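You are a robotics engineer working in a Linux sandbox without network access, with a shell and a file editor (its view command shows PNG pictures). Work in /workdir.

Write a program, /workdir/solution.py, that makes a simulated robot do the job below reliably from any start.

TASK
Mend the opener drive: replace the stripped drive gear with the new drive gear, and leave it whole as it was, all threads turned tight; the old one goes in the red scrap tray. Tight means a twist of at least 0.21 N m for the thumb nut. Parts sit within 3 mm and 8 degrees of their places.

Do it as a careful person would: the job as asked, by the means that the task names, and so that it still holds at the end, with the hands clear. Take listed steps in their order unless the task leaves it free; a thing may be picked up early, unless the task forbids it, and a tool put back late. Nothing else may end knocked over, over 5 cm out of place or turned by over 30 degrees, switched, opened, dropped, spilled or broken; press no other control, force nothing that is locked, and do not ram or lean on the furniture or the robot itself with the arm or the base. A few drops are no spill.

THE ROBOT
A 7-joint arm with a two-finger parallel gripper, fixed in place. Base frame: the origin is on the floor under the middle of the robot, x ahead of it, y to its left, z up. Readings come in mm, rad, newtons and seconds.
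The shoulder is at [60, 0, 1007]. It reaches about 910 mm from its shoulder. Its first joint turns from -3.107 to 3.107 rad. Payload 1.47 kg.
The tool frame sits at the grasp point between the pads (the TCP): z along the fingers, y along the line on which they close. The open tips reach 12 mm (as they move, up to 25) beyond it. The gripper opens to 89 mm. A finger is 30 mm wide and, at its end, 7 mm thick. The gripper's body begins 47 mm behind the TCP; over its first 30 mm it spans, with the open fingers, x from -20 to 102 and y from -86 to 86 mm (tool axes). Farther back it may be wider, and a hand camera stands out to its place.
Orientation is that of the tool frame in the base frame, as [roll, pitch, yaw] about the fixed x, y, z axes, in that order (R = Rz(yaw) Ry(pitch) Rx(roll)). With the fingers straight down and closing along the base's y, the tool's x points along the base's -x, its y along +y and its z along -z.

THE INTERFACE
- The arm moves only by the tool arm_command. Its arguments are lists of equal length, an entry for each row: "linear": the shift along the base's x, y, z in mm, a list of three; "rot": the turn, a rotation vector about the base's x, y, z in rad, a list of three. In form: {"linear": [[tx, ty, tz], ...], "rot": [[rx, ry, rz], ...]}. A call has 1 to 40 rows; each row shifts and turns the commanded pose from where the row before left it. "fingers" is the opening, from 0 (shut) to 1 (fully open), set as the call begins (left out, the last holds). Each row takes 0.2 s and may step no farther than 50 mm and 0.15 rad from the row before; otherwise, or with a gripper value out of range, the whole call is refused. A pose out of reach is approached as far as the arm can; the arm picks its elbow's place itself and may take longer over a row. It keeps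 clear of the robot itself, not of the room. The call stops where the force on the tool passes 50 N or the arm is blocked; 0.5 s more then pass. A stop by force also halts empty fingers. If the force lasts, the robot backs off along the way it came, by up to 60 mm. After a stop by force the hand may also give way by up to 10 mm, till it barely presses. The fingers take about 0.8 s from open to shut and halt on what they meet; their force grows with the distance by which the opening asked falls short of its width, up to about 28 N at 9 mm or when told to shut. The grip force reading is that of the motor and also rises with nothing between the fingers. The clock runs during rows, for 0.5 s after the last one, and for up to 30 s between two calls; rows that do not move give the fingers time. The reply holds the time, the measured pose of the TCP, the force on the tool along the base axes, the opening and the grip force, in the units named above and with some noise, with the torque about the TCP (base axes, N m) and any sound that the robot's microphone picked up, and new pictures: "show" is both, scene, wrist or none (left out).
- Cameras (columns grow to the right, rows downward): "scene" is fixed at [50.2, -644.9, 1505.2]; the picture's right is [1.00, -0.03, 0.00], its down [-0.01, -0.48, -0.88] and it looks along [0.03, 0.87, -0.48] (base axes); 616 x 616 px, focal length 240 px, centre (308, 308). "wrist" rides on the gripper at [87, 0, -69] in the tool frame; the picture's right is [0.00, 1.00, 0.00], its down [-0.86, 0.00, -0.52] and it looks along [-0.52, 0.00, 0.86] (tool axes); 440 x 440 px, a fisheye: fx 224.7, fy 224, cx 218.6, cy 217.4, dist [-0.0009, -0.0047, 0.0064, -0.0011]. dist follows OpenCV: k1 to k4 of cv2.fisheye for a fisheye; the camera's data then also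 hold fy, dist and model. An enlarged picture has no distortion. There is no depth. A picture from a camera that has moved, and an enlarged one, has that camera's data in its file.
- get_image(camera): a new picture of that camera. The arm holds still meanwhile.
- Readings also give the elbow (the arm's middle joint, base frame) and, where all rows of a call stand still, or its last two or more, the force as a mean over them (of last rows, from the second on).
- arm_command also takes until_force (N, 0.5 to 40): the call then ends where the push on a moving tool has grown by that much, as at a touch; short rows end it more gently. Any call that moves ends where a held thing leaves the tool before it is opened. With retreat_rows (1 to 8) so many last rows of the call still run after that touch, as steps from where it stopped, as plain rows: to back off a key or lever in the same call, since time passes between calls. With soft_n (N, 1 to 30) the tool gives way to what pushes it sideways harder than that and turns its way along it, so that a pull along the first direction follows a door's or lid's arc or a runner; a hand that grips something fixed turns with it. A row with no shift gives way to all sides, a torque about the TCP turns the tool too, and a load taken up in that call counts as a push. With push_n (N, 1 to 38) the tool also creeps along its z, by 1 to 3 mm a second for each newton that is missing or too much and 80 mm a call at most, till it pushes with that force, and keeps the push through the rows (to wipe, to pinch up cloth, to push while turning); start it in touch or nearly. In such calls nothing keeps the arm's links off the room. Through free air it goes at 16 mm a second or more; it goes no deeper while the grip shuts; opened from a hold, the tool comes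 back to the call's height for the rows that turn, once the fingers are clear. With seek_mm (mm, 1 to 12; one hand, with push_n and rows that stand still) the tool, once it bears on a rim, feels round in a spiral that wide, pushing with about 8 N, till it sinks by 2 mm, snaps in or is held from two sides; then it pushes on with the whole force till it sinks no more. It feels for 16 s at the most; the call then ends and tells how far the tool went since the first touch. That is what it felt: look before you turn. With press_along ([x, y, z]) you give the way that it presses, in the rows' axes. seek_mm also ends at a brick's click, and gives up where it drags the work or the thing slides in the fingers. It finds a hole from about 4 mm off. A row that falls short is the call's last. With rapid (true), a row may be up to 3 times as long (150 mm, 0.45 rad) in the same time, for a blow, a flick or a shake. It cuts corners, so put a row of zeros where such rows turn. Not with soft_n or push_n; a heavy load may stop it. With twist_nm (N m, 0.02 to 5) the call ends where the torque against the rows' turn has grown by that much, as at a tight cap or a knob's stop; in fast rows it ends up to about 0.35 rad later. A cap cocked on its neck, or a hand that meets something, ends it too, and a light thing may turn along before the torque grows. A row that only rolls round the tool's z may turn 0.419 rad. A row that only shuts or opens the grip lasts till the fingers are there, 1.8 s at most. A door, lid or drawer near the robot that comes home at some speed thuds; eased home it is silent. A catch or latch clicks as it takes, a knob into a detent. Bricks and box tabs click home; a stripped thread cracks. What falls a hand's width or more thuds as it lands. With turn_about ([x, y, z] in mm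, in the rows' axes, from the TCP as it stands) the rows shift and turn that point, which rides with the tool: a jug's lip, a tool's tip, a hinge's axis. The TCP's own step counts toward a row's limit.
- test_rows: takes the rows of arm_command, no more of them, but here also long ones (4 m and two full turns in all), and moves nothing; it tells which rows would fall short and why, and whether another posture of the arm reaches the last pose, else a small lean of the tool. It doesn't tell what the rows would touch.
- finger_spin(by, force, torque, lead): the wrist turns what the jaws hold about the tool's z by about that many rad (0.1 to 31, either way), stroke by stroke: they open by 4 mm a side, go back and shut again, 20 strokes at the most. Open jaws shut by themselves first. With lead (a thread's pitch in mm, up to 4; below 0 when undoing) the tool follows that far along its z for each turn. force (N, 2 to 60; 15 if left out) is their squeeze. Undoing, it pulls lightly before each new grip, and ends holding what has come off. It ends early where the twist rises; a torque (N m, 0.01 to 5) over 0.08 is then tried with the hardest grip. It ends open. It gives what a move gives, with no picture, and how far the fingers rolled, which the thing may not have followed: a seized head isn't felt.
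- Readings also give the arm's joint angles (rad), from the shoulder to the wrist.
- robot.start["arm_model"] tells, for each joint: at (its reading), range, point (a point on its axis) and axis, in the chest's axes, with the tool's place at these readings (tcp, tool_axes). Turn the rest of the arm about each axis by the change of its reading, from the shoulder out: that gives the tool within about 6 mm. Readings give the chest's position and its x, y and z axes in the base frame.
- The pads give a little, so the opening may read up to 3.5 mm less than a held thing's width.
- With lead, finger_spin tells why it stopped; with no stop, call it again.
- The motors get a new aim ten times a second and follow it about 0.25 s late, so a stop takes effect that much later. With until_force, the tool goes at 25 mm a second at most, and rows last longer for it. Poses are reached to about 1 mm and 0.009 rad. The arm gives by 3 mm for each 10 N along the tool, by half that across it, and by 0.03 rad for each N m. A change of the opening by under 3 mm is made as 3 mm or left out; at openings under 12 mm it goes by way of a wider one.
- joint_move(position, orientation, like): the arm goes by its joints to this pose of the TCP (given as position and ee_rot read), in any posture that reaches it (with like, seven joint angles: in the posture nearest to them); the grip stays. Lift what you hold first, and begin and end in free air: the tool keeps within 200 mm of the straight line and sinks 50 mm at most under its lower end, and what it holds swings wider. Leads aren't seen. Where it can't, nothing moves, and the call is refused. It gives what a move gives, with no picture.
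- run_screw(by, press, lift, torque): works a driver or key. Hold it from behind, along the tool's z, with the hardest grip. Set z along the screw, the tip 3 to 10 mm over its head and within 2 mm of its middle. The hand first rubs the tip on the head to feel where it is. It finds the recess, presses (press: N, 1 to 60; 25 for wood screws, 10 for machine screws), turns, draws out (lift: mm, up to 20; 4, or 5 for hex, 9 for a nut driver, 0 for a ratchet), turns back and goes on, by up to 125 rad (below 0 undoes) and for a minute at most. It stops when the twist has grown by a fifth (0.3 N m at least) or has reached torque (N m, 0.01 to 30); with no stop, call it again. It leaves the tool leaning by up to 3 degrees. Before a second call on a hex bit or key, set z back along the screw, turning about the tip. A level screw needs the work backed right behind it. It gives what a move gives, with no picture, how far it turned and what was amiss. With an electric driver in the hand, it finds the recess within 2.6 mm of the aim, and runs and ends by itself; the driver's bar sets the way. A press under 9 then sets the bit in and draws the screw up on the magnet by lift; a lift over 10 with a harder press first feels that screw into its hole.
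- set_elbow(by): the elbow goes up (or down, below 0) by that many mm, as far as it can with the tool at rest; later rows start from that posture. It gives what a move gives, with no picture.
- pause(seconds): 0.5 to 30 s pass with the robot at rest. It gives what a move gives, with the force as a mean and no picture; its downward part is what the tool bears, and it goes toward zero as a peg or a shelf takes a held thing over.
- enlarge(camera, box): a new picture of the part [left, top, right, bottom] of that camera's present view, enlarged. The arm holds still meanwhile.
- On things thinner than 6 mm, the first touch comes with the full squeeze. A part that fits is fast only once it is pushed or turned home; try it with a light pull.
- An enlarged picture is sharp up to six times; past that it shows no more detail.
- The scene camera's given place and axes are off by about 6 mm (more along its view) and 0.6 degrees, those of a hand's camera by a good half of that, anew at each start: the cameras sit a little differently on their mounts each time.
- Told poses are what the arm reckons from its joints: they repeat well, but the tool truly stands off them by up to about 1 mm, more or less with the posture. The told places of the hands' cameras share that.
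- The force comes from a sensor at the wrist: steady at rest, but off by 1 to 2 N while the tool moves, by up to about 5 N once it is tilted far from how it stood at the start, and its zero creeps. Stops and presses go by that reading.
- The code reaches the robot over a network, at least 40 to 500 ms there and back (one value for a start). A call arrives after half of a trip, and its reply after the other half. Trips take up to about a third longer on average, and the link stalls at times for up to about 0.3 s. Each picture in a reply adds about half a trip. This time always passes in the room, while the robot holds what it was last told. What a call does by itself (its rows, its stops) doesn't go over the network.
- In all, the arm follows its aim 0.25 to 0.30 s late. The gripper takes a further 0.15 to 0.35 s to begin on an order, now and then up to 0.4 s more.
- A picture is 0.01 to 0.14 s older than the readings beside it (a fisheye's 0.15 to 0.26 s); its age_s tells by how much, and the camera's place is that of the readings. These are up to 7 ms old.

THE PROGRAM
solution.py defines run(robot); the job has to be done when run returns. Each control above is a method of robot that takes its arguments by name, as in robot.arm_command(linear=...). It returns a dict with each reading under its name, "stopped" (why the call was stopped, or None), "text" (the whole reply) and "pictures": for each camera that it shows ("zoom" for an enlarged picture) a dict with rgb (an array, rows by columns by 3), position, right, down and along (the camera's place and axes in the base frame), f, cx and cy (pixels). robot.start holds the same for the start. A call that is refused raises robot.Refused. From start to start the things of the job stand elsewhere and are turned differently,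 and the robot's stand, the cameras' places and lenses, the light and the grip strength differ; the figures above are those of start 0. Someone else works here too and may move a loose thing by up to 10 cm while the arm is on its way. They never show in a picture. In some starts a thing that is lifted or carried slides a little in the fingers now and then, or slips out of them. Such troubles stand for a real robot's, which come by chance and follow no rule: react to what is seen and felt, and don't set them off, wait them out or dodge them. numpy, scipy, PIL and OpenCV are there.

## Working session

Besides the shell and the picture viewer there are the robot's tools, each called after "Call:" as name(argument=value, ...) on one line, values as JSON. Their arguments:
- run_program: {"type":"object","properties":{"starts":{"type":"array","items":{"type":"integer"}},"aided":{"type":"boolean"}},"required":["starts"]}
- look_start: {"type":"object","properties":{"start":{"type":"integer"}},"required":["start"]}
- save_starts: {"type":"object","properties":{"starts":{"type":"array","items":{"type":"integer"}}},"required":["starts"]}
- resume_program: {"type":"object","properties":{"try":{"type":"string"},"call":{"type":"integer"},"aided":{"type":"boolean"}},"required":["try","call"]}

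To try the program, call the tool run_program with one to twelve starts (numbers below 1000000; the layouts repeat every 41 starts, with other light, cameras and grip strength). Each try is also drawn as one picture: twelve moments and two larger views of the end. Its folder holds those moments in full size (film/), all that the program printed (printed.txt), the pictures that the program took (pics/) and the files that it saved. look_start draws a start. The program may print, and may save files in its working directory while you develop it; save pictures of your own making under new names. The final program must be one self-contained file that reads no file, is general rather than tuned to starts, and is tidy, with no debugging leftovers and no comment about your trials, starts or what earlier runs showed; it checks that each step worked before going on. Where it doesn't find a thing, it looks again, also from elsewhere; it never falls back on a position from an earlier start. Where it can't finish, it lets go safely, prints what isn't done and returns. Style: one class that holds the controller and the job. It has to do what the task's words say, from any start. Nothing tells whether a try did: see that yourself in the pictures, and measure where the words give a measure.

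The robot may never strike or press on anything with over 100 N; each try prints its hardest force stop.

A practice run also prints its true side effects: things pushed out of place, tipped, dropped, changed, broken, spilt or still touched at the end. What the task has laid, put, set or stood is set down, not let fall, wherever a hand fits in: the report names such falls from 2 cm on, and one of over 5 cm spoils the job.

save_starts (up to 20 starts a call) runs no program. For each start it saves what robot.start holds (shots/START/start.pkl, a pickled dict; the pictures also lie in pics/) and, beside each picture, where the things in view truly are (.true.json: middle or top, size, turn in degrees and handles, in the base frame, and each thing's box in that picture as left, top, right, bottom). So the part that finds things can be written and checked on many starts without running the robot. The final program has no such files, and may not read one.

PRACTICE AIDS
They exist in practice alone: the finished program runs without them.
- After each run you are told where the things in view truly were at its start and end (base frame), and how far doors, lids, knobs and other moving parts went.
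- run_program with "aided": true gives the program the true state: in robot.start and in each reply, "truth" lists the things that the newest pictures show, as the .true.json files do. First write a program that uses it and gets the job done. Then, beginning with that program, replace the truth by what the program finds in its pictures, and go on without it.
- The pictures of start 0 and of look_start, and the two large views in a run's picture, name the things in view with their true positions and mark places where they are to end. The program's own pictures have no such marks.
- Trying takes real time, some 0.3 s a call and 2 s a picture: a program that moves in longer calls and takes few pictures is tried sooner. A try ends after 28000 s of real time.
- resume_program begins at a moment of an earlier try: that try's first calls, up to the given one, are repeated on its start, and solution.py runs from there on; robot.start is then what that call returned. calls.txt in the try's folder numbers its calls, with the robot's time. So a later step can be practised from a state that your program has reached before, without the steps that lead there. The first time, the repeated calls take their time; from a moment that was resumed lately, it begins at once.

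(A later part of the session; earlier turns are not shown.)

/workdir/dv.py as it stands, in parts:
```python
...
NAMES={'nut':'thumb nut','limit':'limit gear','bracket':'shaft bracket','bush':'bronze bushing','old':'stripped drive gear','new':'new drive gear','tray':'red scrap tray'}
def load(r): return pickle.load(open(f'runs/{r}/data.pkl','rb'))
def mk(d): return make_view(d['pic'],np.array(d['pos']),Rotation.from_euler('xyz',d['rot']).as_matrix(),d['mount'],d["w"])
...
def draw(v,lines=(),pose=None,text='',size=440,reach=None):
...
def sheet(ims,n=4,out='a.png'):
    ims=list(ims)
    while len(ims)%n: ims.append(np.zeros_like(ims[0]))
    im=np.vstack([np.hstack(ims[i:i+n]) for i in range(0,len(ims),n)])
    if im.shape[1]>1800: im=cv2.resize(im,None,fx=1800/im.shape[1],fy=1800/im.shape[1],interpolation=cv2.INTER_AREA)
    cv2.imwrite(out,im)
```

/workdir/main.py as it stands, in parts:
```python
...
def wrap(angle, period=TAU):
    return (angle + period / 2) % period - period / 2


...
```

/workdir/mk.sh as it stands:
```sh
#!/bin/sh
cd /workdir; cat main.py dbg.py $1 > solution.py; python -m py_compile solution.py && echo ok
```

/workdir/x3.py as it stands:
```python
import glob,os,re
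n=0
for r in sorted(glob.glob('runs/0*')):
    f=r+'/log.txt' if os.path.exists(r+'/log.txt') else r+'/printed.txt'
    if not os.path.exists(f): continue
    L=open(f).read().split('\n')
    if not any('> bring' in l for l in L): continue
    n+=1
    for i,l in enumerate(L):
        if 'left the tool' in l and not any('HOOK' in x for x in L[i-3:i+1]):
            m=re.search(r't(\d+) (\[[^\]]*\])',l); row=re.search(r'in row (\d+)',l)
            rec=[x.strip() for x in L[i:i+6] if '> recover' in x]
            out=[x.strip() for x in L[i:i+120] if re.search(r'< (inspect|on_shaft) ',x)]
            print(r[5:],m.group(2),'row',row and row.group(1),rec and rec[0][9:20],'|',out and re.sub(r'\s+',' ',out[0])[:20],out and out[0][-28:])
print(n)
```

```bash
cd /workdir && cat > y9.py <<'EOF'
from dv import *
D=load('027_start14'); ims=[]
for k in (28,29,30,31,38,48):
    d=D[k]; v=mk(d); t=d['truth'][NAMES['old']]
    ims.append(draw(v,(),None,d['tag']+' %s %s'%(t['centre'],t['tilt']),size=600))
sheet(ims,3)
EOF
python y9.py; python x3.py 2>&1 | tail -70 | cut -c1-220
```

```text
019_start0 [  0.     0.   -86.01] row 6  (limit)  t | < inspect P([393.88  w -0.4 tilt 0.0 vs 0 cpu 0.3
020_start23 [  0.     0.   136.22] row 13  (bush)  t4 | < inspect P([487.93  w -3.9 tilt 0.0 vs 0 cpu 0.2
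020_start23 [  0.     0.   136.42] row 8  (bush)  t4 | < inspect P([478.1 4 w -0.0 tilt 0.0 vs 0 cpu 0.2
020_start5 [  0.     0.   136.81] row 11  (bush)  t4 | < inspect P([246.14  w -3.0 tilt 1.1 vs 0 cpu 0.2
021_start1 [116.37 -63.66   0.  ] row 4  (nut)  t51 | < inspect P([575.34  aw 0.4 tilt 0.0 vs 0 cpu 0.2
021_start11 [-127.89  -37.97    0.33] row 5  (nut)  t20 | < inspect None TRUE  6.0, 746.0] tilt 180 cpu 0.2
022_start8 [167.13  -1.72   0.12] row 8  (bush)  t4 | < inspect P([150.98  aw 9.4 tilt 0.0 vs 0 cpu 0.2
022_start8 [  0.    0.  136.1] row 11  (limit)  t | < inspect P([271.04  w -0.1 tilt 0.0 vs 0 cpu 0.2
023_start51 [-128.09  -37.83    0.  ] row 5  (nut)  t20 | < inspect P([327.33  w -0.4 tilt 0.0 vs 0 cpu 0.2
023_start51 [  0.   0. -38.] row 8  (limit)  t | < inspect P([342.72  aw 1.8 tilt 0.0 vs 0 cpu 0.2
025_start42 [-21.04  73.73   0.  ] row 20  (nut)  t28 | < inspect P([568.71  w -1.0 tilt 0.0 vs 0 cpu 0.2
025_start42 [ -57.22 -188.7     0.  ] row 13  (bracket)  | < inspect P([ 593.95  -90.0 tilt 0.0 vs 0 cpu 0.2
025_start57 [0. 0. 6.] row 4  (nut)  t17 | < on_shaft P([381.64 aw 0.4 tilt 1.7 vs 0 cpu 0.2
026_start66 [  0.     0.   136.52] row 10  (nut)  t35 | < inspect P([328.32  aw 0.0 tilt 0.0 vs 0 cpu 0.2
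027_start15 [-145.15  127.3     0.42] row 10  (nut)  t20 | < inspect P([510.65  w -0.2 tilt 0.0 vs 0 cpu 0.2
027_start16 [  0.     0.   137.23] row 15  (bracket)  | < inspect None TRUE  9.0, 759.0] tilt 167 cpu 0.2
027_start25 [-0.05  0.   -0.41] row 1  (nut)  t20 | < on_shaft P([452.97 w -0.3 tilt 1.3 vs 0 cpu 0.1
028_start28 [ 0.    0.   90.29] row 8  (old)  t34 | < on_shaft P([311.24 w -0.2 tilt 0.8 vs 0 cpu 0.1
028_start28 [  0.    0.  135.3] row 11  (new)  t40 | < inspect P([357.37  w -0.1 tilt 0.0 vs 0 cpu 0.2
028_start56 [   1.58 -174.64    0.35] row 9  (bush)  t3 | < inspect P([ 665.44 w -4.2 tilt 0.0 vs 0 cpu 0.3
032_start82 [  0.    -0.03 -38.05] row 5  (limit)  t | < inspect P([397.26  w -0.3 tilt 0.0 vs 0 cpu 0.2
032_start93 [ -0.31   0.   -86.08] row 6  (limit)  t | < inspect P([310.19  aw 0.5 tilt 0.0 vs 0 cpu 0.2
032_start93 [  0.     0.   136.39] row 15  (nut)  t57 | < inspect P([291.38  w -0.2 tilt 0.0 vs 0 cpu 0.2
033_start102 [  0.     0.   136.35] row 11  (bush)  t4 | < inspect P([551.87  aw 0.3 tilt 0.0 vs 0 cpu 0.3
033_start102 [  0.     0.   136.34] row 9  (bush)  t4 | < inspect P([552.03  w 11.1 tilt 0.0 vs 0 cpu 0.3
033_start102 [  0.     0.   136.94] row 16  (bush)  t4 | < inspect None TRUE  , 215.0, 7.0] tilt 0 cpu 0.3
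033_start95 [ 0.    0.   24.87] row 5  (nut)  t10 | < on_shaft None TRUE 502.0, 858.0] tilt 0 cpu 0.2
033_start95 [ 0.    0.   24.13] row 5  (nut)  t14 | < on_shaft None TRUE 502.0, 858.0] tilt 0 cpu 0.1
033_start95 [ 0.    0.   24.72] row 5  (nut)  t17 | < on_shaft None TRUE 502.0, 858.0] tilt 0 cpu 0.2
033_start95 [ 0.    0.   24.46] row 5  (nut)  t21 | < on_shaft None TRUE 502.0, 858.0] tilt 0 cpu 0.1
033_start95 [ 0.    0.   25.35] row 5  (nut)  t27 | < on_shaft None TRUE 502.0, 858.0] tilt 0 cpu 0.1
033_start96 [  0.     0.   137.04] row 6  (bracket)  | < inspect P([401.91  w -0.2 tilt 0.0 vs 0 cpu 0.2
033_start98 [  0.     0.   135.26] row 19  (new)  t40 | < inspect P([453.44  w -0.2 tilt 0.0 vs 0 cpu 0.2
033_start98 [  0.     0.   136.17] row 15  (nut)  t61 | < inspect P([250.79  aw 0.5 tilt 0.0 vs 0 cpu 0.2
034_start111 [  0.     0.   -86.05] row 6  (bush)  t3 | < inspect P([250.83   -10.1 tilt 0.0 vs 0 cpu 0.3
034_start126 [  0.     0.   -86.02] row 4  (nut)  t23 | < inspect P([288.54  w -0.1 tilt 0.0 vs 0 cpu 0.2
034_start126 [ 0.    0.   89.97] row 5  (old)  t35 | < on_shaft None TRUE 361.0, 804.0] tilt 0 cpu 0.1
94
```

View /workdir/a.png

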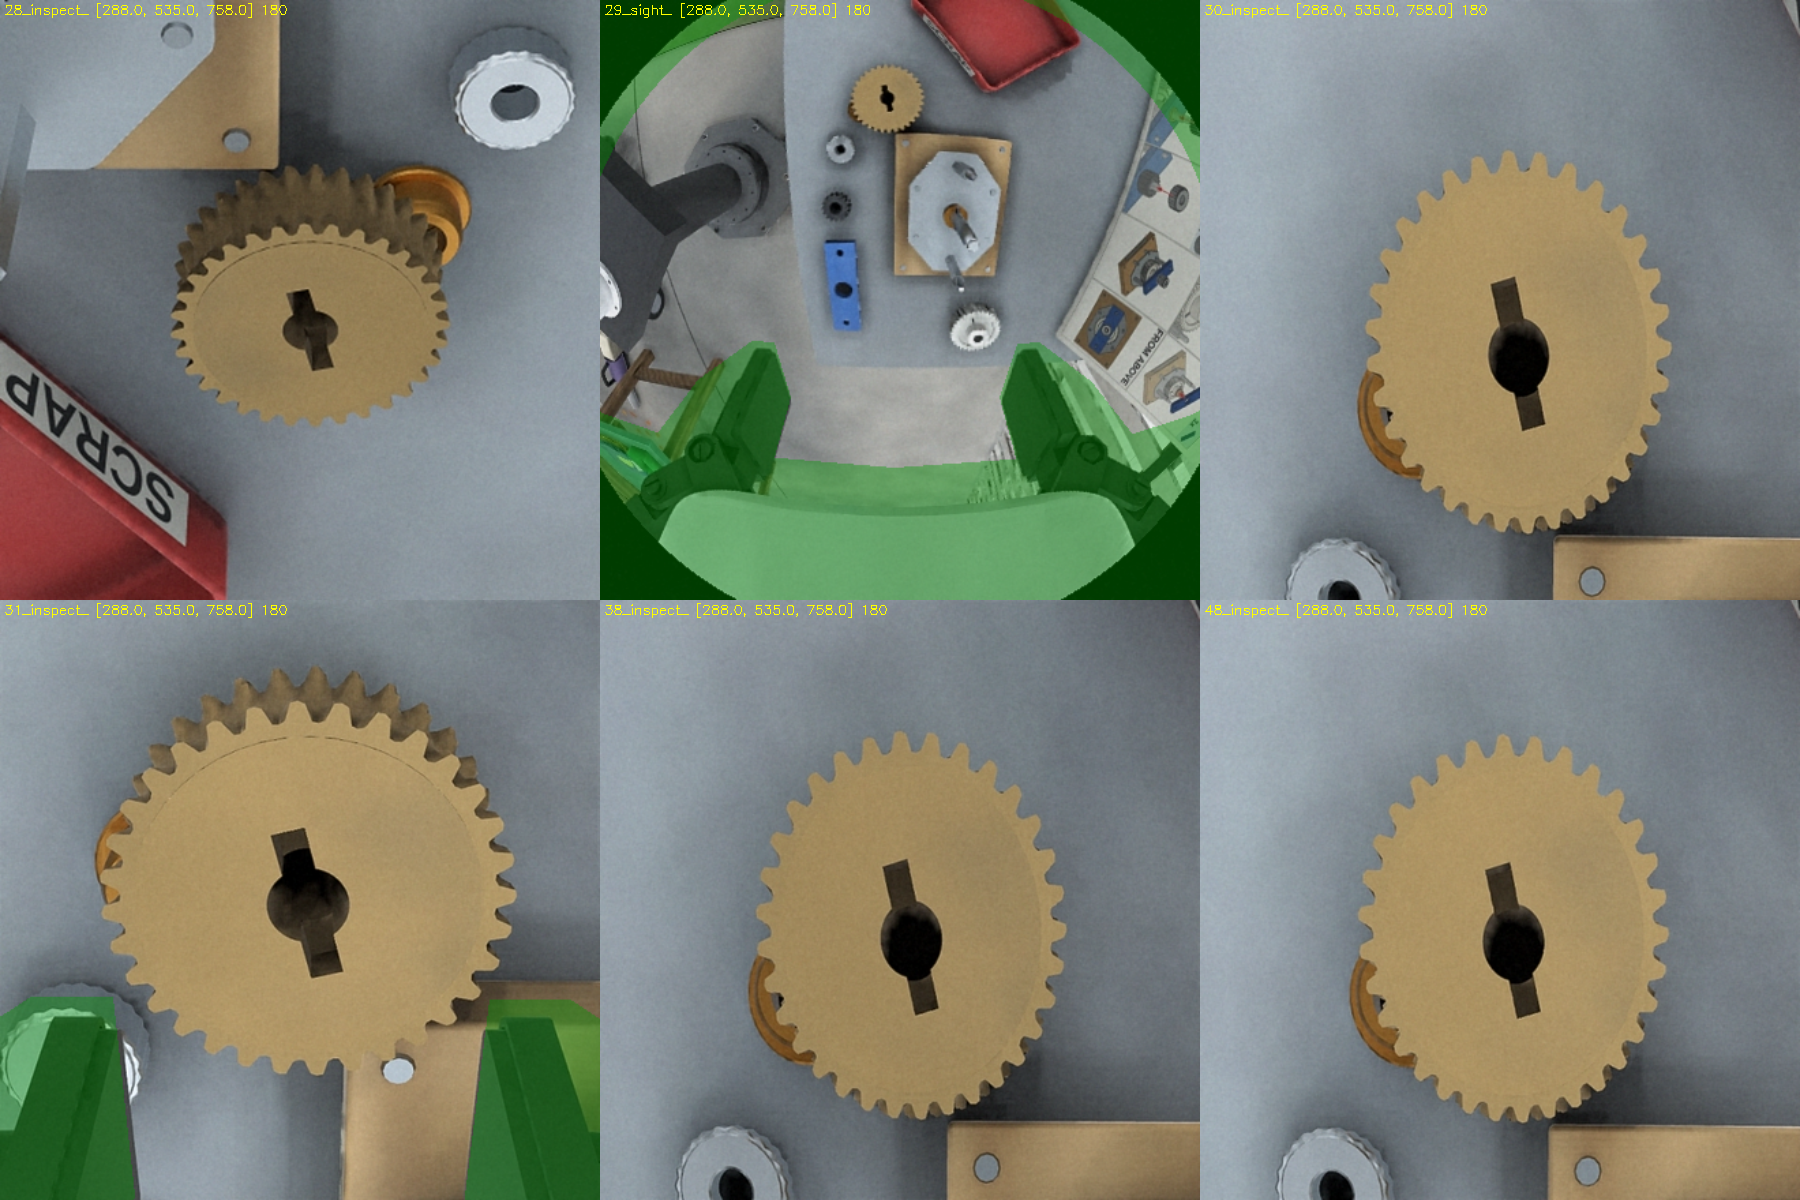

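```bash
cd /workdir && awk 'length>120' main.py; ./mk.sh
```

```text
ok
```

Call:
run_program(starts=[126,127,128,129,130,131,132,133,134,135,136,137], aided=true)

```text
start 126: the program ran to its end; ended at 782 s after 439 calls; force stops 0; side effects: none; picture: runs/035_start126/film.png
truly, at the start (base frame, mm): new drive gear middle [480.0, 197.0, 758.0], turned 42.0 degrees; shaft bracket middle [417.0, 361.0, 830.0], turned -45.0 degrees; limit gear middle [417.0, 361.0, 844.0], turned -45.0 degrees; thumb nut middle [417.0, 361.0, 858.0], turned -45.0 degrees; stripped drive gear middle [417.0, 361.0, 804.0], turned -45.0 degrees; scrap top [208.0, 432.0, 744.0], turned -44.0 degrees; seed fence middle [6.0, 607.0, 763.0], turned -45.0 degrees; feeder perch middle [69.0, 670.0, 771.0], turned -45.0 degrees; seed fence middle [36.0, 637.0, 763.0], turned -45.0 degrees; feeder perch middle [99.0, 700.0, 771.0], turned -45.0 degrees; red scrap tray middle [208.0, 432.0, 755.0], turned -44.0 degrees
truly, at the end (base frame, mm): new drive gear middle [418.0, 361.0, 804.0], turned -44.0 degrees; shaft bracket middle [417.0, 361.0, 830.0], turned -46.0 degrees; limit gear middle [417.0, 361.0, 844.0], turned -46.0 degrees; thumb nut middle [417.0, 361.0, 858.0], turned 15.0 degrees; stripped drive gear middle [207.0, 433.0, 762.0], turned -49.0 degrees; scrap top [208.0, 432.0, 744.0], turned -44.0 degrees; red scrap tray middle [208.0, 432.0, 755.0], turned -44.0 degrees; leaflet middle [530.0, 552.0, 873.0], turned -29.0 degrees
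The drive is mended and the stripped gear is in the scrap tray.
END t 782.0 calls 439 views 58

start 127: the program ran to its end; ended at 654 s after 446 calls; force stops 0; side effects: none; picture: runs/035_start127/film.png
truly, at the start (base frame, mm): new drive gear middle [505.0, 230.0, 758.0], turned -52.0 degrees; shaft bracket middle [453.0, 396.0, 830.0], turned -45.0 degrees; limit gear middle [453.0, 396.0, 844.0], turned -45.0 degrees; thumb nut middle [453.0, 396.0, 858.0], turned -45.0 degrees; stripped drive gear middle [453.0, 396.0, 804.0], turned -45.0 degrees; scrap top [322.0, 544.0, 744.0], turned -17.0 degrees; seed fence middle [42.0, 643.0, 763.0], turned -45.0 degrees; seed fence middle [71.0, 672.0, 763.0], turned -45.0 degrees; feeder perch middle [105.0, 706.0, 771.0], turned -45.0 degrees
truly, at the end (base frame, mm): new drive gear middle [452.0, 396.0, 804.0], turned 135.0 degrees; shaft bracket middle [452.0, 397.0, 830.0], turned -45.0 degrees; limit gear middle [453.0, 396.0, 844.0], turned -46.0 degrees; thumb nut middle [453.0, 396.0, 858.0], turned -2.0 degrees; stripped drive gear middle [322.0, 544.0, 762.0], turned -44.0 degrees; scrap top [322.0, 544.0, 744.0], turned -17.0 degrees; red scrap tray middle [322.0, 544.0, 755.0], turned -17.0 degrees
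The drive is mended and the stripped gear is in the scrap tray.
END t 653.8 calls 446 views 59

start 128: the program ran to its end; ended at 720 s after 449 calls; force stops 0; side effects: none; picture: runs/035_start128/film.png
truly, at the start (base frame, mm): new drive gear middle [587.0, 347.0, 758.0], turned -128.0 degrees; shaft bracket middle [417.0, 431.0, 830.0], turned -45.0 degrees; limit gear middle [417.0, 431.0, 844.0], turned -45.0 degrees; thumb nut middle [417.0, 431.0, 858.0], turned -45.0 degrees; stripped drive gear middle [417.0, 431.0, 804.0], turned -45.0 degrees; scrap top [274.0, 560.0, 744.0], turned -45.0 degrees
truly, at the end (base frame, mm): new drive gear middle [417.0, 432.0, 804.0], turned 135.0 degrees; shaft bracket middle [417.0, 432.0, 830.0], turned -45.0 degrees; limit gear middle [418.0, 431.0, 844.0], turned -47.0 degrees; thumb nut middle [417.0, 431.0, 858.0], turned 10.0 degrees; stripped drive gear middle [276.0, 559.0, 762.0], turned -45.0 degrees; scrap top [274.0, 560.0, 744.0], turned -45.0 degrees; red scrap tray middle [274.0, 560.0, 755.0], turned -45.0 degrees; leaflet middle [474.0, 642.0, 873.0], turned -45.0 degrees
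The drive is mended and the stripped gear is in the scrap tray.
END t 720.1 calls 449 views 60

start 129: the program ran to its end; ended at 719 s after 434 calls; force stops 0; side effects: none; picture: runs/035_start129/film.png
truly, at the start (base frame, mm): new drive gear middle [635.0, 415.0, 758.0], turned -11.0 degrees; shaft bracket middle [488.0, 502.0, 830.0], turned -45.0 degrees; limit gear middle [488.0, 502.0, 844.0], turned -45.0 degrees; thumb nut middle [488.0, 502.0, 858.0], turned -45.0 degrees; stripped drive gear middle [488.0, 502.0, 804.0], turned -45.0 degrees; scrap top [330.0, 571.0, 744.0], turned -43.0 degrees
truly, at the end (base frame, mm): new drive gear middle [488.0, 502.0, 804.0], turned -45.0 degrees; shaft bracket middle [488.0, 503.0, 830.0], turned -45.0 degrees; limit gear middle [488.0, 503.0, 844.0], turned -46.0 degrees; thumb nut middle [488.0, 502.0, 858.0], turned 164.0 degrees; stripped drive gear middle [333.0, 569.0, 762.0], turned -45.0 degrees; scrap top [330.0, 571.0, 744.0], turned -43.0 degrees; red scrap tray middle [330.0, 571.0, 755.0], turned -43.0 degrees; leaflet middle [605.0, 753.0, 873.0], turned -52.0 degrees
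The drive is mended and the stripped gear is in the scrap tray.
END t 718.6 calls 434 views 61

start 130: the program ran to its end; ended at 776 s after 478 calls; force stops 0; side effects: none; picture: runs/035_start130/film.png
truly, at the start (base frame, mm): new drive gear middle [462.0, 333.0, 758.0], turned 1.0 degrees; shaft bracket middle [382.0, 467.0, 830.0], turned -45.0 degrees; limit gear middle [382.0, 467.0, 844.0], turned -45.0 degrees; thumb nut middle [382.0, 467.0, 858.0], turned -45.0 degrees; stripped drive gear middle [382.0, 467.0, 804.0], turned -45.0 degrees; scrap top [225.0, 585.0, 744.0], turned -46.0 degrees; red scrap tray middle [225.0, 585.0, 755.0], turned -46.0 degrees; leaflet middle [502.0, 625.0, 873.0], turned -33.0 degrees
truly, at the end (base frame, mm): new drive gear middle [382.0, 467.0, 804.0], turned -45.0 degrees; shaft bracket middle [382.0, 467.0, 830.0], turned -45.0 degrees; limit gear middle [382.0, 467.0, 844.0], turned -49.0 degrees; thumb nut middle [382.0, 467.0, 858.0], turned -4.0 degrees; stripped drive gear middle [226.0, 583.0, 762.0], turned -45.0 degrees; scrap top [225.0, 585.0, 744.0], turned -46.0 degrees; red scrap tray middle [225.0, 585.0, 755.0], turned -46.0 degrees; leaflet middle [502.0, 625.0, 873.0], turned -33.0 degrees
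The drive is mended and the stripped gear is in the scrap tray.
END t 775.5 calls 478 views 61

start 131: the program ran to its end; ended at 679 s after 445 calls; force stops 0; side effects: none; picture: runs/035_start131/film.png
truly, at the start (base frame, mm): new drive gear middle [429.0, 368.0, 758.0], turned 37.0 degrees; shaft bracket middle [346.0, 502.0, 830.0], turned -45.0 degrees; limit gear middle [346.0, 502.0, 844.0], turned -45.0 degrees; thumb nut middle [346.0, 502.0, 858.0], turned -45.0 degrees; stripped drive gear middle [346.0, 502.0, 804.0], turned -45.0 degrees; scrap top [186.0, 624.0, 744.0], turned -28.0 degrees; red scrap tray middle [186.0, 624.0, 755.0], turned -28.0 degrees
truly, at the end (base frame, mm): new drive gear middle [346.0, 502.0, 804.0], turned -45.0 degrees; shaft bracket middle [347.0, 502.0, 830.0], turned -45.0 degrees; limit gear middle [346.0, 502.0, 844.0], turned -46.0 degrees; thumb nut middle [346.0, 502.0, 858.0], turned -11.0 degrees; stripped drive gear middle [185.0, 624.0, 762.0], turned -45.0 degrees; scrap top [186.0, 624.0, 744.0], turned -28.0 degrees; red scrap tray middle [186.0, 624.0, 755.0], turned -28.0 degrees
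The drive is mended and the stripped gear is in the scrap tray.
END t 679.0 calls 445 views 61

start 132: the program ran to its end; ended at 885 s after 480 calls; force stops 0; side effects: none; picture: runs/035_start132/film.png
truly, at the start (base frame, mm): new drive gear middle [432.0, 359.0, 758.0], turned -92.0 degrees; shaft bracket middle [346.0, 502.0, 830.0], turned -45.0 degrees; limit gear middle [346.0, 502.0, 844.0], turned -45.0 degrees; thumb nut middle [346.0, 502.0, 858.0], turned -45.0 degrees; stripped drive gear middle [346.0, 502.0, 804.0], turned -45.0 degrees; scrap top [196.0, 656.0, 744.0], turned -24.0 degrees; leaflet middle [426.0, 737.0, 873.0], turned -43.0 degrees
truly, at the end (base frame, mm): new drive gear middle [346.0, 502.0, 804.0], turned 135.0 degrees; shaft bracket middle [346.0, 503.0, 830.0], turned -45.0 degrees; limit gear middle [346.0, 503.0, 844.0], turned -51.0 degrees; thumb nut middle [346.0, 502.0, 858.0], turned -14.0 degrees; stripped drive gear middle [195.0, 655.0, 762.0], turned -45.0 degrees; scrap top [196.0, 656.0, 744.0], turned -24.0 degrees; red scrap tray middle [196.0, 656.0, 755.0], turned -24.0 degrees; leaflet middle [426.0, 737.0, 873.0], turned -43.0 degrees
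The drive is mended and the stripped gear is in the scrap tray.
END t 884.8 calls 480 views 58

start 133: the program ran to its end; ended at 814 s after 472 calls; force stops 0; side effects: none; picture: runs/035_start133/film.png
truly, at the start (base frame, mm): new drive gear middle [581.0, 419.0, 758.0], turned 144.0 degrees; shaft bracket middle [453.0, 537.0, 830.0], turned -45.0 degrees; limit gear middle [453.0, 537.0, 844.0], turned -45.0 degrees; thumb nut middle [453.0, 537.0, 858.0], turned -45.0 degrees; stripped drive gear middle [453.0, 537.0, 804.0], turned -45.0 degrees; scrap top [312.0, 673.0, 744.0], turned -60.0 degrees
truly, at the end (base frame, mm): new drive gear middle [452.0, 538.0, 804.0], turned -41.0 degrees; shaft bracket middle [453.0, 538.0, 830.0], turned -45.0 degrees; limit gear middle [452.0, 537.0, 844.0], turned -46.0 degrees; thumb nut middle [453.0, 537.0, 858.0], turned -24.0 degrees; stripped drive gear middle [310.0, 653.0, 762.0], turned -45.0 degrees; scrap top [312.0, 673.0, 744.0], turned -60.0 degrees; red scrap tray middle [312.0, 673.0, 755.0], turned -60.0 degrees; leaflet middle [604.0, 724.0, 873.0], turned -58.0 degrees
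The drive is mended and the stripped gear is in the scrap tray.
END t 814.0 calls 472 views 62

start 134: the program ran to its end; ended at 649 s after 428 calls; force stops 0; side effects: none; picture: runs/035_start134/film.png
truly, at the start (base frame, mm): new drive gear middle [524.0, 443.0, 758.0], turned -73.0 degrees; shaft bracket middle [417.0, 573.0, 830.0], turned -45.0 degrees; thumb nut middle [417.0, 573.0, 858.0], turned -45.0 degrees; stripped drive gear middle [417.0, 573.0, 804.0], turned -45.0 degrees; scrap top [209.0, 693.0, 744.0], turned -46.0 degrees
truly, at the end (base frame, mm): new drive gear middle [417.0, 573.0, 804.0], turned 136.0 degrees; shaft bracket middle [417.0, 573.0, 830.0], turned -45.0 degrees; limit gear middle [417.0, 573.0, 844.0], turned -45.0 degrees; thumb nut middle [417.0, 573.0, 858.0], turned -11.0 degrees; stripped drive gear middle [210.0, 678.0, 762.0], turned -45.0 degrees; scrap top [209.0, 693.0, 744.0], turned -46.0 degrees; leaflet middle [552.0, 703.0, 873.0], turned -45.0 degrees; red scrap tray middle [209.0, 693.0, 755.0], turned -46.0 degrees
The drive is mended and the stripped gear is in the scrap tray.
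END t 649.4 calls 428 views 58

start 135: the program ran to its end; ended at 865 s after 468 calls; force stops 0; side effects: none; picture: runs/035_start135/film.png
truly, at the start (base frame, mm): new drive gear middle [598.0, 491.0, 758.0], turned -69.0 degrees; shaft bracket middle [417.0, 502.0, 830.0], turned -45.0 degrees; limit gear middle [417.0, 502.0, 844.0], turned -45.0 degrees; thumb nut middle [417.0, 502.0, 858.0], turned -45.0 degrees; stripped drive gear middle [417.0, 502.0, 804.0], turned -45.0 degrees; scrap top [223.0, 589.0, 744.0], turned -50.0 degrees
truly, at the end (base frame, mm): new drive gear middle [417.0, 502.0, 804.0], turned 136.0 degrees; shaft bracket middle [418.0, 502.0, 830.0], turned -45.0 degrees; limit gear middle [417.0, 502.0, 844.0], turned -48.0 degrees; thumb nut middle [417.0, 502.0, 858.0], turned -165.0 degrees; stripped drive gear middle [226.0, 589.0, 762.0], turned -45.0 degrees; scrap top [223.0, 589.0, 744.0], turned -50.0 degrees; red scrap tray middle [223.0, 589.0, 755.0], turned -50.0 degrees; leaflet middle [623.0, 748.0, 873.0], turned -33.0 degrees
The drive is mended and the stripped gear is in the scrap tray.
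END t 864.8 calls 468 views 60

start 136: the program ran to its end; ended at 688 s after 442 calls; force stops 0; side effects: none; picture: runs/035_start136/film.png
truly, at the start (base frame, mm): new drive gear middle [478.0, 417.0, 758.0], turned 62.0 degrees; shaft bracket middle [346.0, 502.0, 830.0], turned -45.0 degrees; limit gear middle [346.0, 502.0, 844.0], turned -45.0 degrees; thumb nut middle [346.0, 502.0, 858.0], turned -45.0 degrees; stripped drive gear middle [346.0, 502.0, 804.0], turned -45.0 degrees; scrap top [153.0, 630.0, 744.0], turned -49.0 degrees
truly, at the end (base frame, mm): new drive gear middle [347.0, 502.0, 804.0], turned -44.0 degrees; shaft bracket middle [347.0, 502.0, 830.0], turned -45.0 degrees; limit gear middle [346.0, 502.0, 844.0], turned -47.0 degrees; thumb nut middle [346.0, 502.0, 858.0], turned -3.0 degrees; stripped drive gear middle [151.0, 629.0, 762.0], turned -45.0 degrees; scrap top [153.0, 630.0, 744.0], turned -49.0 degrees; red scrap tray middle [153.0, 630.0, 755.0], turned -49.0 degrees; leaflet middle [477.0, 729.0, 873.0], turned -55.0 degrees
The drive is mended and the stripped gear is in the scrap tray.
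END t 688.1 calls 442 views 58

start 137: the program ran to its end; ended at 793 s after 494 calls; force stops 0; side effects: none; picture: runs/035_start137/film.png
truly, at the start (base frame, mm): new drive gear middle [565.0, 423.0, 758.0], turned -25.0 degrees; shaft bracket middle [417.0, 502.0, 830.0], turned -45.0 degrees; limit gear middle [417.0, 502.0, 844.0], turned -45.0 degrees; thumb nut middle [417.0, 502.0, 858.0], turned -45.0 degrees; stripped drive gear middle [417.0, 502.0, 804.0], turned -45.0 degrees; scrap top [292.0, 685.0, 744.0], turned -6.0 degrees
truly, at the end (base frame, mm): new drive gear middle [417.0, 503.0, 804.0], turned 137.0 degrees; shaft bracket middle [417.0, 503.0, 830.0], turned -45.0 degrees; limit gear middle [417.0, 502.0, 844.0], turned -47.0 degrees; thumb nut middle [417.0, 502.0, 858.0], turned 147.0 degrees; stripped drive gear middle [271.0, 666.0, 762.0], turned -45.0 degrees; scrap top [292.0, 685.0, 744.0], turned -6.0 degrees; red scrap tray middle [292.0, 685.0, 755.0], turned -6.0 degrees; leaflet middle [645.0, 731.0, 873.0], turned -57.0 degrees
The drive is mended and the stripped gear is in the scrap tray.
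END t 793.0 calls 494 views 71
```

```bash
cd /workdir; python an.py '035*' | grep -vE " lean | cal | low |slide 2 calls" | cut -c1-200 | head -50; cat > y10.py <<'EOF'
from dv import *
import glob
for f in sorted(glob.glob('runs/03[2-9]*_start*/data.pkl')):
    run=f.split('/')[1]; D=load(run)
    if not D[0]['truth']: continue
    V=[d for d in D if d['stack'][-1]=='on_shaft']
    if len(V)<2: continue
    b=D[5]['truth']['shaft bracket']['yaw']
    l=[d for d in V if 'limit' in d['mounted'] and 'nut' not in d['mounted']]
    if not l: continue
    T=V[-1]['truth']
    print(run[4:], 'limit placed %.0f final %.0f'%(wrap(l[-1]['truth']['limit gear']['yaw']-b,22.5),wrap(T['limit gear']['yaw']-b,22.5)),'gear %.0f'%wrap(T['new drive gear']['yaw']-b,180),'tilts',[T[n]['tilt'] for n in ('new drive gear','shaft bracket','limit gear','thumb nut')],end=' | ')
    print()
EOF
python y10.py | column -c 200
```

```text
===== runs/035_start126 ['END t 782.0 calls 439 views 58']
===== runs/035_start127 ['END t 653.8 calls 446 views 59']
    62 !                         < sight False TRUE [322.0, 544.0, 755.0] tilt 0 cpu 0.2
===== runs/035_start128 ['END t 720.1 calls 449 views 60']
    59 !                         < sight False TRUE [274.0, 560.0, 755.0] tilt 0 cpu 0.3
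   585 slide 8 calls (limit, put_on   < slide_on True  cpu 0.2
===== runs/035_start129 ['END t 718.6 calls 434 views 61']
   293 !        (bush, None      < inspect None TRUE [370.0, 444.0, 746.0] tilt 0 cpu 0.2
   297 !        (bush, None      < inspect None TRUE [370.0, 444.0, 746.0] tilt 0 cpu 0.2
   301 !        (bush, None      < inspect None TRUE [370.0, 444.0, 746.0] tilt 0 cpu 0.2
===== runs/035_start130 ['END t 775.5 calls 478 views 61']
   388 !        (new, put_on     < pick RAISED InterruptedError()
===== runs/035_start131 ['END t 679.0 calls 445 views 61']
   389 !        (new, put_on     < pick False  cpu 0.5
===== runs/035_start132 ['END t 884.8 calls 480 views 58']
   739 !        (nut, put_on     < tighten False  cpu 0.1
===== runs/035_start133 ['END t 814.0 calls 472 views 62']
   260 !        (bush, None      < pick RAISED InterruptedError()
   465 !        (bush, put_on    < pick RAISED InterruptedError()
===== runs/035_start134 ['END t 649.4 calls 428 views 58']
===== runs/035_start135 ['END t 864.8 calls 468 views 60']
   193 !        (nut, None       < set_down RAISED InterruptedError()
===== runs/035_start136 ['END t 688.1 calls 442 views 58']
===== runs/035_start137 ['END t 793.0 calls 494 views 71']
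    63 !                         < sight False TRUE [292.0, 685.0, 755.0] tilt 0 cpu 0.1
   195 text     (nut, None       . 158 t238 [  q7 -1.072 q3 0.511  stopped in row 4: the held thing left the tool; the commanded pose is now the measured one ['heard: thud']
   196 !        (nut, None       < set_down RAISED InterruptedError()
   416 text     (new, put_on     . 250 t390 [-1q7 -1.03 q3 0.133  stopped in row 6: the held thing left the tool; the commanded pose is now the measured one ['heard: thud']
   417 !        (new, put_on     < put_on RAISED InterruptedError()
   568 !        (bracket, put_on < pick RAISED InterruptedError()
   603 !        (bracket, put_on < pick RAISED InterruptedError()bash: column: command not found
Exception ignored on flushing sys.stdout:
BrokenPipeError: [Errno 32] Broken pipe
```

```bash
cd /workdir && python y10.py | paste - - ; sed -n 715,790p runs/035_start132/log.txt | cut -c1-170
```

```text
start82 limit placed 0 final -3 gear 0 tilts [0, 0, 0, 0] | 	start83 limit placed 0 final -3 gear 0 tilts [0, 0, 0, 0] | 
start84 limit placed 0 final -2 gear 1 tilts [0, 0, 0, 0] | 	start85 limit placed 0 final -1 gear 0 tilts [0, 0, 0, 0] | 
start86 limit placed 0 final -1 gear 0 tilts [0, 0, 0, 0] | 	start87 limit placed 0 final -3 gear 0 tilts [0, 0, 0, 0] | 
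start88 limit placed 0 final -1 gear 0 tilts [0, 0, 0, 0] | 	start89 limit placed 0 final -4 gear 0 tilts [0, 0, 0, 0] | 
start90 limit placed 0 final -1 gear -1 tilts [0, 0, 0, 0] | 	start91 limit placed 0 final -1 gear 0 tilts [0, 0, 0, 0] | 
start92 limit placed 0 final -3 gear 0 tilts [0, 0, 0, 0] | 	start93 limit placed 0 final -3 gear 1 tilts [0, 0, 0, 0] | 
start100 limit placed 0 final -3 gear 0 tilts [0, 0, 0, 0] | 	start101 limit placed 0 final -1 gear 1 tilts [0, 0, 0, 0] | 
start103 limit placed 0 final -2 gear 1 tilts [0, 0, 0, 0] | 	start104 limit placed 0 final -4 gear 0 tilts [0, 0, 0, 0] | 
start105 limit placed 0 final -3 gear 0 tilts [0, 0, 0, 0] | 	start94 limit placed 0 final -1 gear 0 tilts [0, 0, 0, 0] | 
start95 limit placed 0 final 0 gear -73 tilts [0, 0, 0, 0] | 	start96 limit placed 0 final -3 gear 1 tilts [0, 0, 0, 0] | 
start97 limit placed 0 final -3 gear 0 tilts [0, 0, 0, 0] | 	start98 limit placed 0 final -3 gear 0 tilts [0, 0, 0, 0] | 
start99 limit placed 0 final -4 gear 0 tilts [0, 0, 0, 0] | 	start106 limit placed 0 final -1 gear 0 tilts [0, 0, 0, 0] | 
start107 limit placed 0 final -2 gear 0 tilts [0, 0, 0, 0] | 	start108 limit placed 0 final -1 gear -1 tilts [0, 0, 0, 0] | 
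start109 limit placed 0 final -3 gear 0 tilts [0, 0, 0, 0] | 	start110 limit placed 0 final -3 gear -1 tilts [0, 0, 0, 0] | 
start111 limit placed 0 final -1 gear 0 tilts [0, 0, 0, 0] | 	start112 limit placed 0 final -1 gear 0 tilts [0, 0, 0, 0] | 
start123 limit placed 0 final -1 gear 0 tilts [0, 0, 0, 0] | 	start124 limit placed 0 final 0 gear 2 tilts [0, 0, 0, 0] | 
start125 limit placed 0 final -1 gear 0 tilts [0, 0, 0, 0] | 	start95 limit placed 0 final -1 gear 1 tilts [0, 0, 0, 0] | 
start126 limit placed 0 final -1 gear 1 tilts [0, 0, 0, 0] | 	start127 limit placed 0 final -1 gear 0 tilts [0, 0, 0, 0] | 
start128 limit placed 0 final -2 gear 0 tilts [0, 0, 0, 0] | 	start129 limit placed 0 final -1 gear 0 tilts [0, 0, 0, 0] | 
start130 limit placed 0 final -4 gear 0 tilts [0, 0, 0, 0] | 	start131 limit placed 0 final -1 gear 0 tilts [0, 0, 0, 0] | 
start132 limit placed 0 final -6 gear 0 tilts [0, 0, 0, 0] | 	start133 limit placed 0 final -1 gear 4 tilts [0, 0, 0, 0] | 
start134 limit placed 0 final 0 gear 1 tilts [0, 0, 0, 0] | 	start135 limit placed 0 final -3 gear 1 tilts [0, 0, 0, 0] | 
start136 limit placed 0 final -2 gear 1 tilts [0, 0, 0, 0] | 	start137 limit placed 0 final -2 gear 2 tilts [0, 0, 0, 0] | 
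      . 429 t801 [0. 0. 0.] [0. 0. 0.] ((fingers, 0.00)) -> [346.8, 502.0, 880.7] F [0.4, 3.5, -0.6] T 0.04 w 29.1 q7 -1.78 q3 0.391   
      . 430 t802 [ 0.   0.  -1.2] [0. 0. 0.] () -> [347.1, 502.0, 880.8] F [-0.5, 1.0, 2.0] T 0.05 w 29.1 q7 -1.78 q3 0.391   
      . 431 t807 [ 0.   0.  -0.9] [-0.   -0.   -3.78] ((twist_nm, 0.13)) -> [348.0, 501.3, 879.7] F [0.9, 0.4, 1.0] T -0.15 w 28.8 q7 1.365 q3 -0.138  stopped in row 19: 
      > tighten (0.05)  t807 call 431
        . 432 t809 [0. 0. 0.] [-0.    0.   -0.03] () -> [347.8, 501.3, 879.7] F [3.4, 1.1, -0.5] T 0.19 w 28.8 q7 1.381 q3 -0.14   
        . 433 t810 [0. 0. 0.] [-0.    0.   -0.03] () -> [347.5, 501.4, 879.7] F [1.3, -1.1, 0.4] T 0.25 w 29.1 q7 1.408 q3 -0.143   
        . 434 t812 [0. 0. 0.] [-0.    0.   -0.03] () -> [347.5, 501.6, 879.8] F [2.5, 0.8, -0.5] T 0.23 w 29.1 q7 1.44 q3 -0.148   
        . 435 t813 [0. 0. 0.] [-0.    0.   -0.03] () -> [347.3, 501.7, 879.8] F [1.3, -1.5, 0.4] T 0.31 w 29.1 q7 1.464 q3 -0.152   
        . 436 t815 [0. 0. 0.] [-0.    0.   -0.03] () -> [347.1, 501.7, 879.7] F [2.9, 1.0, -0.5] T 0.27 w 29.1 q7 1.492 q3 -0.155   
        . 437 t816 [0. 0. 0.] [-0.    0.   -0.03] () -> [346.7, 502.0, 879.7] F [2.9, 0.5, -0.4] T 0.28 w 29.4 q7 1.524 q3 -0.161   
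        . 438 t818 [0. 0. 0.] [-0.    0.   -0.03] () -> [346.6, 502.1, 879.7] F [1.1, 2.4, -0.5] T 0.23 w 29.4 q7 1.548 q3 -0.162   
        . 439 t820 [0. 0. 0.] [-0.    0.   -0.03] () -> [346.3, 502.3, 879.6] F [-0.2, 2.5, -0.5] T 0.26 w 29.4 q7 1.578 q3 -0.168   
        . 440 t821 [0. 0. 0.] [-0.    0.   -0.03] () -> [346.5, 502.2, 879.6] F [0.4, 2.1, -0.5] T 0.23 w 30.1 q7 1.609 q3 -0.173   
        . 441 t823 [0. 0. 0.] [-0.    0.   -0.03] () -> [346.3, 502.4, 879.5] F [-0.9, 1.0, 0.3] T 0.29 w 30.1 q7 1.634 q3 -0.176   
        . 442 t824 [0. 0. 0.] [-0.    0.   -0.03] () -> [346.4, 502.3, 879.5] F [-0.6, 0.7, -0.7] T 0.23 w 30.1 q7 1.663 q3 -0.18   
        . 443 t826 [0. 0. 0.] [-0.    0.   -0.03] () -> [346.2, 502.5, 879.4] F [-0.1, 2.8, -0.4] T 0.22 w 30.1 q7 1.693 q3 -0.185   
        . 444 t828 [0. 0. 0.] [-0.    0.   -0.03] () -> [346.4, 502.3, 879.5] F [-0.9, -0.5, -0.4] T 0.23 w 30.1 q7 1.719 q3 -0.188   
        . 445 t829 [0. 0. 0.] [-0.    0.   -0.03] () -> [346.3, 502.7, 879.5] F [0.2, 2.7, -0.1] T 0.21 w 30.1 q7 1.751 q3 -0.194   
        . 446 t831 [0. 0. 0.] [-0.    0.   -0.03] () -> [346.6, 502.5, 879.5] F [1.1, 2.4, -0.3] T 0.18 w 30.1 q7 1.777 q3 -0.197   
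        . 447 t832 [0. 0. 0.] [-0.    0.   -0.03] () -> [346.4, 502.7, 879.6] F [0.1, 2.3, -0.2] T 0.18 w 29.4 q7 1.805 q3 -0.201   
        . 448 t834 [0. 0. 0.] [-0.    0.   -0.03] () -> [346.6, 502.5, 879.6] F [-1.0, -0.6, 0.5] T 0.18 w 29.4 q7 1.838 q3 -0.208   
        . 449 t835 [0. 0. 0.] [-0.    0.   -0.03] () -> [346.4, 502.7, 879.5] F [0.2, 2.6, -0.5] T 0.12 w 29.4 q7 1.862 q3 -0.209   
        . 450 t837 [0. 0. 0.] [-0.    0.   -0.03] () -> [346.6, 502.5, 879.5] F [0.4, 2.0, -0.5] T 0.06 w 29.1 q7 1.895 q3 -0.215   
        . 451 t839 [0. 0. 0.] [-0.    0.   -0.03] () -> [346.4, 502.7, 879.6] F [0.5, 3.2, -0.2] T 0.12 w 29.1 q7 1.923 q3 -0.22   
      < tighten False  cpu 0.1
      . 452 t840 [0.  0.  1.2] [0. 0. 0.] () -> [346.4, 502.7, 879.6] F [0.1, 2.7, -0.5] T 0.02 w 29.1 q7 1.925 q3 -0.22   
      . 453 t841 [0. 0. 0.] [0. 0. 0.] ((fingers, 0.47)) -> [346.4, 502.6, 881.9] F [-0.2, 1.1, -0.3] T 0.05 w 42.2 q7 1.927 q3 -0.22   
      . 454 t844 [0. 0. 0.] [ 0.02 -0.01  3.93] () -> [345.5, 502.3, 880.9] F [-0.5, 0.8, -0.5] T 0.05 w 42.2 q7 -1.785 q3 0.412   
      . 455 t846 [ 0.62  0.33 -1.35] [-0. -0.  0.] ((until_force, 8)) -> [347.3, 502.4, 879.6] F [-0.4, 1.2, -0.6] T 0.04 w 42.2 q7 -1.784 q3 0.408   
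      . 456 t847 [0. 0. 0.] [0. 0. 0.] ((fingers, 0.00)) -> [347.2, 502.0, 879.8] F [-1.4, -2.2, 1.2] T 0.01 w 30.1 q7 -1.784 q3 0.408   
      . 457 t848 [ 0.   0.  -1.2] [0. 0. 0.] () -> [347.2, 502.0, 879.8] F [-1.4, -2.9, 1.7] T 0.08 w 30.1 q7 -1.784 q3 0.408   
      . 458 t850 [ 0.   0.  -0.9] [ 0.    0.   -3.78] ((twist_nm, 0.13)) -> [347.0, 502.1, 879.5] F [-1.9, -0.4, -0.7] T -0.15 w 30.1 q7 -1.773 q3 0.412  stopped in row 2
      > tighten (0.04)  t850 call 458
        . 459 t851 [0. 0. 0.] [ 0.   -0.   -0.03] () -> [347.2, 502.0, 879.5] F [-0.9, -0.8, 0.3] T 0.24 w 30.1 q7 -1.756 q3 0.408   
        . 460 t853 [0. 0. 0.] [ 0.   -0.   -0.03] () -> [347.0, 502.1, 879.5] F [0.2, 2.2, -0.6] T 0.26 w 30.1 q7 -1.731 q3 0.405   
        . 461 t854 [0. 0. 0.] [ 0.   -0.   -0.03] () -> [347.1, 502.0, 879.4] F [-0.5, -0.1, 0.8] T 0.22 w 30.1 q7 -1.698 q3 0.4   
        . 462 t856 [0. 0. 0.] [ 0.   -0.   -0.03] () -> [347.0, 502.0, 879.4] F [-0.2, 1.3, -0.5] T 0.22 w 30.1 q7 -1.67 q3 0.394   
        . 463 t858 [0. 0. 0.] [ 0.   -0.   -0.03] () -> [347.0, 502.0, 879.4] F [0.2, 2.1, -0.5] T 0.21 w 29.4 q7 -1.642 q3 0.391   
        . 464 t859 [0. 0. 0.] [ 0.   -0.   -0.03] () -> [346.9, 502.0, 879.3] F [0.0, 1.6, -0.2] T 0.17 w 29.4 q7 -1.614 q3 0.386   
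        . 465 t861 [0. 0. 0.] [ 0.   -0.   -0.03] () -> [346.9, 502.0, 879.3] F [-0.3, 0.7, -0.5] T 0.12 w 29.4 q7 -1.588 q3 0.382   
        . 466 t862 [0. 0. 0.] [ 0.   -0.   -0.03] () -> [346.8, 502.0, 879.3] F [-0.2, 1.4, -0.5] T 0.07 w 29.1 q7 -1.555 q3 0.377   
        . 467 t864 [0. 0. 0.] [ 0.   -0.   -0.03] () -> [346.8, 502.0, 879.3] F [0.1, 2.4, -0.4] T 0.11 w 29.1 q7 -1.529 q3 0.372   
        . 468 t865 [0. 0. 0.] [ 0.   -0.   -0.03] () -> [346.7, 502.1, 879.3] F [-0.8, -0.1, 0.5] T 0.23 w 29.1 q7 -1.503 q3 0.368   
        . 469 t867 [0. 0. 0.] [ 0.   -0.   -0.03] () -> [347.1, 502.0, 879.3] F [-1.8, 0.7, -0.4] T 0.28 w 28.8 q7 -1.475 q3 0.363   
        . 470 t868 [0. 0. 0.] [ 0.   -0.   -0.03] () -> [347.5, 501.6, 879.4] F [0.4, 1.7, -0.5] T 0.3 w 29.1 q7 -1.447 q3 0.36   
        . 471 t871 [0. 0. 0.] [ 0.   -0.   -0.03] () -> [347.3, 501.7, 879.4] F [0.1, 2.1, -0.9] T 0.26 w 29.1 q7 -1.415 q3 0.354   
        . 472 t872 [0. 0. 0.] [ 0.   -0.   -0.03] () -> [347.2, 501.8, 879.5] F [-0.6, 0.3, -0.4] T 0.39 w 29.1 q7 -1.391 q3 0.349   
      < tighten True  cpu 0.0
      . 473 t875 [0. 0. 0.] [0. 0. 0.] ((fingers, 0.47)) -> [347.7, 502.1, 880.2] F [-0.2, 0.9, -0.4] T 0.04 w 41.6 q7 -1.384 q3 0.349   
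      . 474 t876 [ 0.    0.   23.45] [ 0.  0. -0.] () -> [346.8, 501.7, 903.8] F [-0.1, 1.1, -0.2] T 0.04 w 41.6 q7 -1.391 q3 0.358   
    < screw_on True  cpu 0.2
    > on_shaft (nut)  t876 call 474
      . 475 t878 [-0.28 -0.07 -0.25] [ 0.    0.   -0.19] ((fingers, 1.00)) -> [347.6, 502.1, 903.2] F [-0.4, 1.1, -0.2] T 0.05 w 89.0 q7 -1.213 q3 0.33   
      . elbow [347.7, 502.0, 903.2] [0.775, 0.44, 0.33, 1.669, -0.161, 1.061, -1.213]
      * view 57
      ~ fit P([346.9  501.98 852.32] yaw -43.6 tilt 0.2 sc 0.86)
    < on_shaft P([346.9  501.98 852.32] yaw -43.6 tilt 0.2 sc 0.86) ERR [ 0.9  -0.04  0.32] yaw 0.4 tilt 0.2 vs 0 cpu 0.2
  < put_on True  cpu 0.6
< bring None  cpu 1.5
> withdraw ()  t881 call 478
  . 479 t884 [-63.79 -63.87 102.  ] [-0.  0. -0.] ((fingers, 1.00)) -> [283.0, 438.6, 1005.1] F [-0.3, 0.8, -0.1] T 0.04 w 89.0 q7 -1.248 q3 0.382   
  . elbow [283.0, 438.5, 1004.7] [0.728, 0.058, 0.382, 1.869, -0.024, 1.222, -1.248]
< withdraw None  cpu 0.0
```

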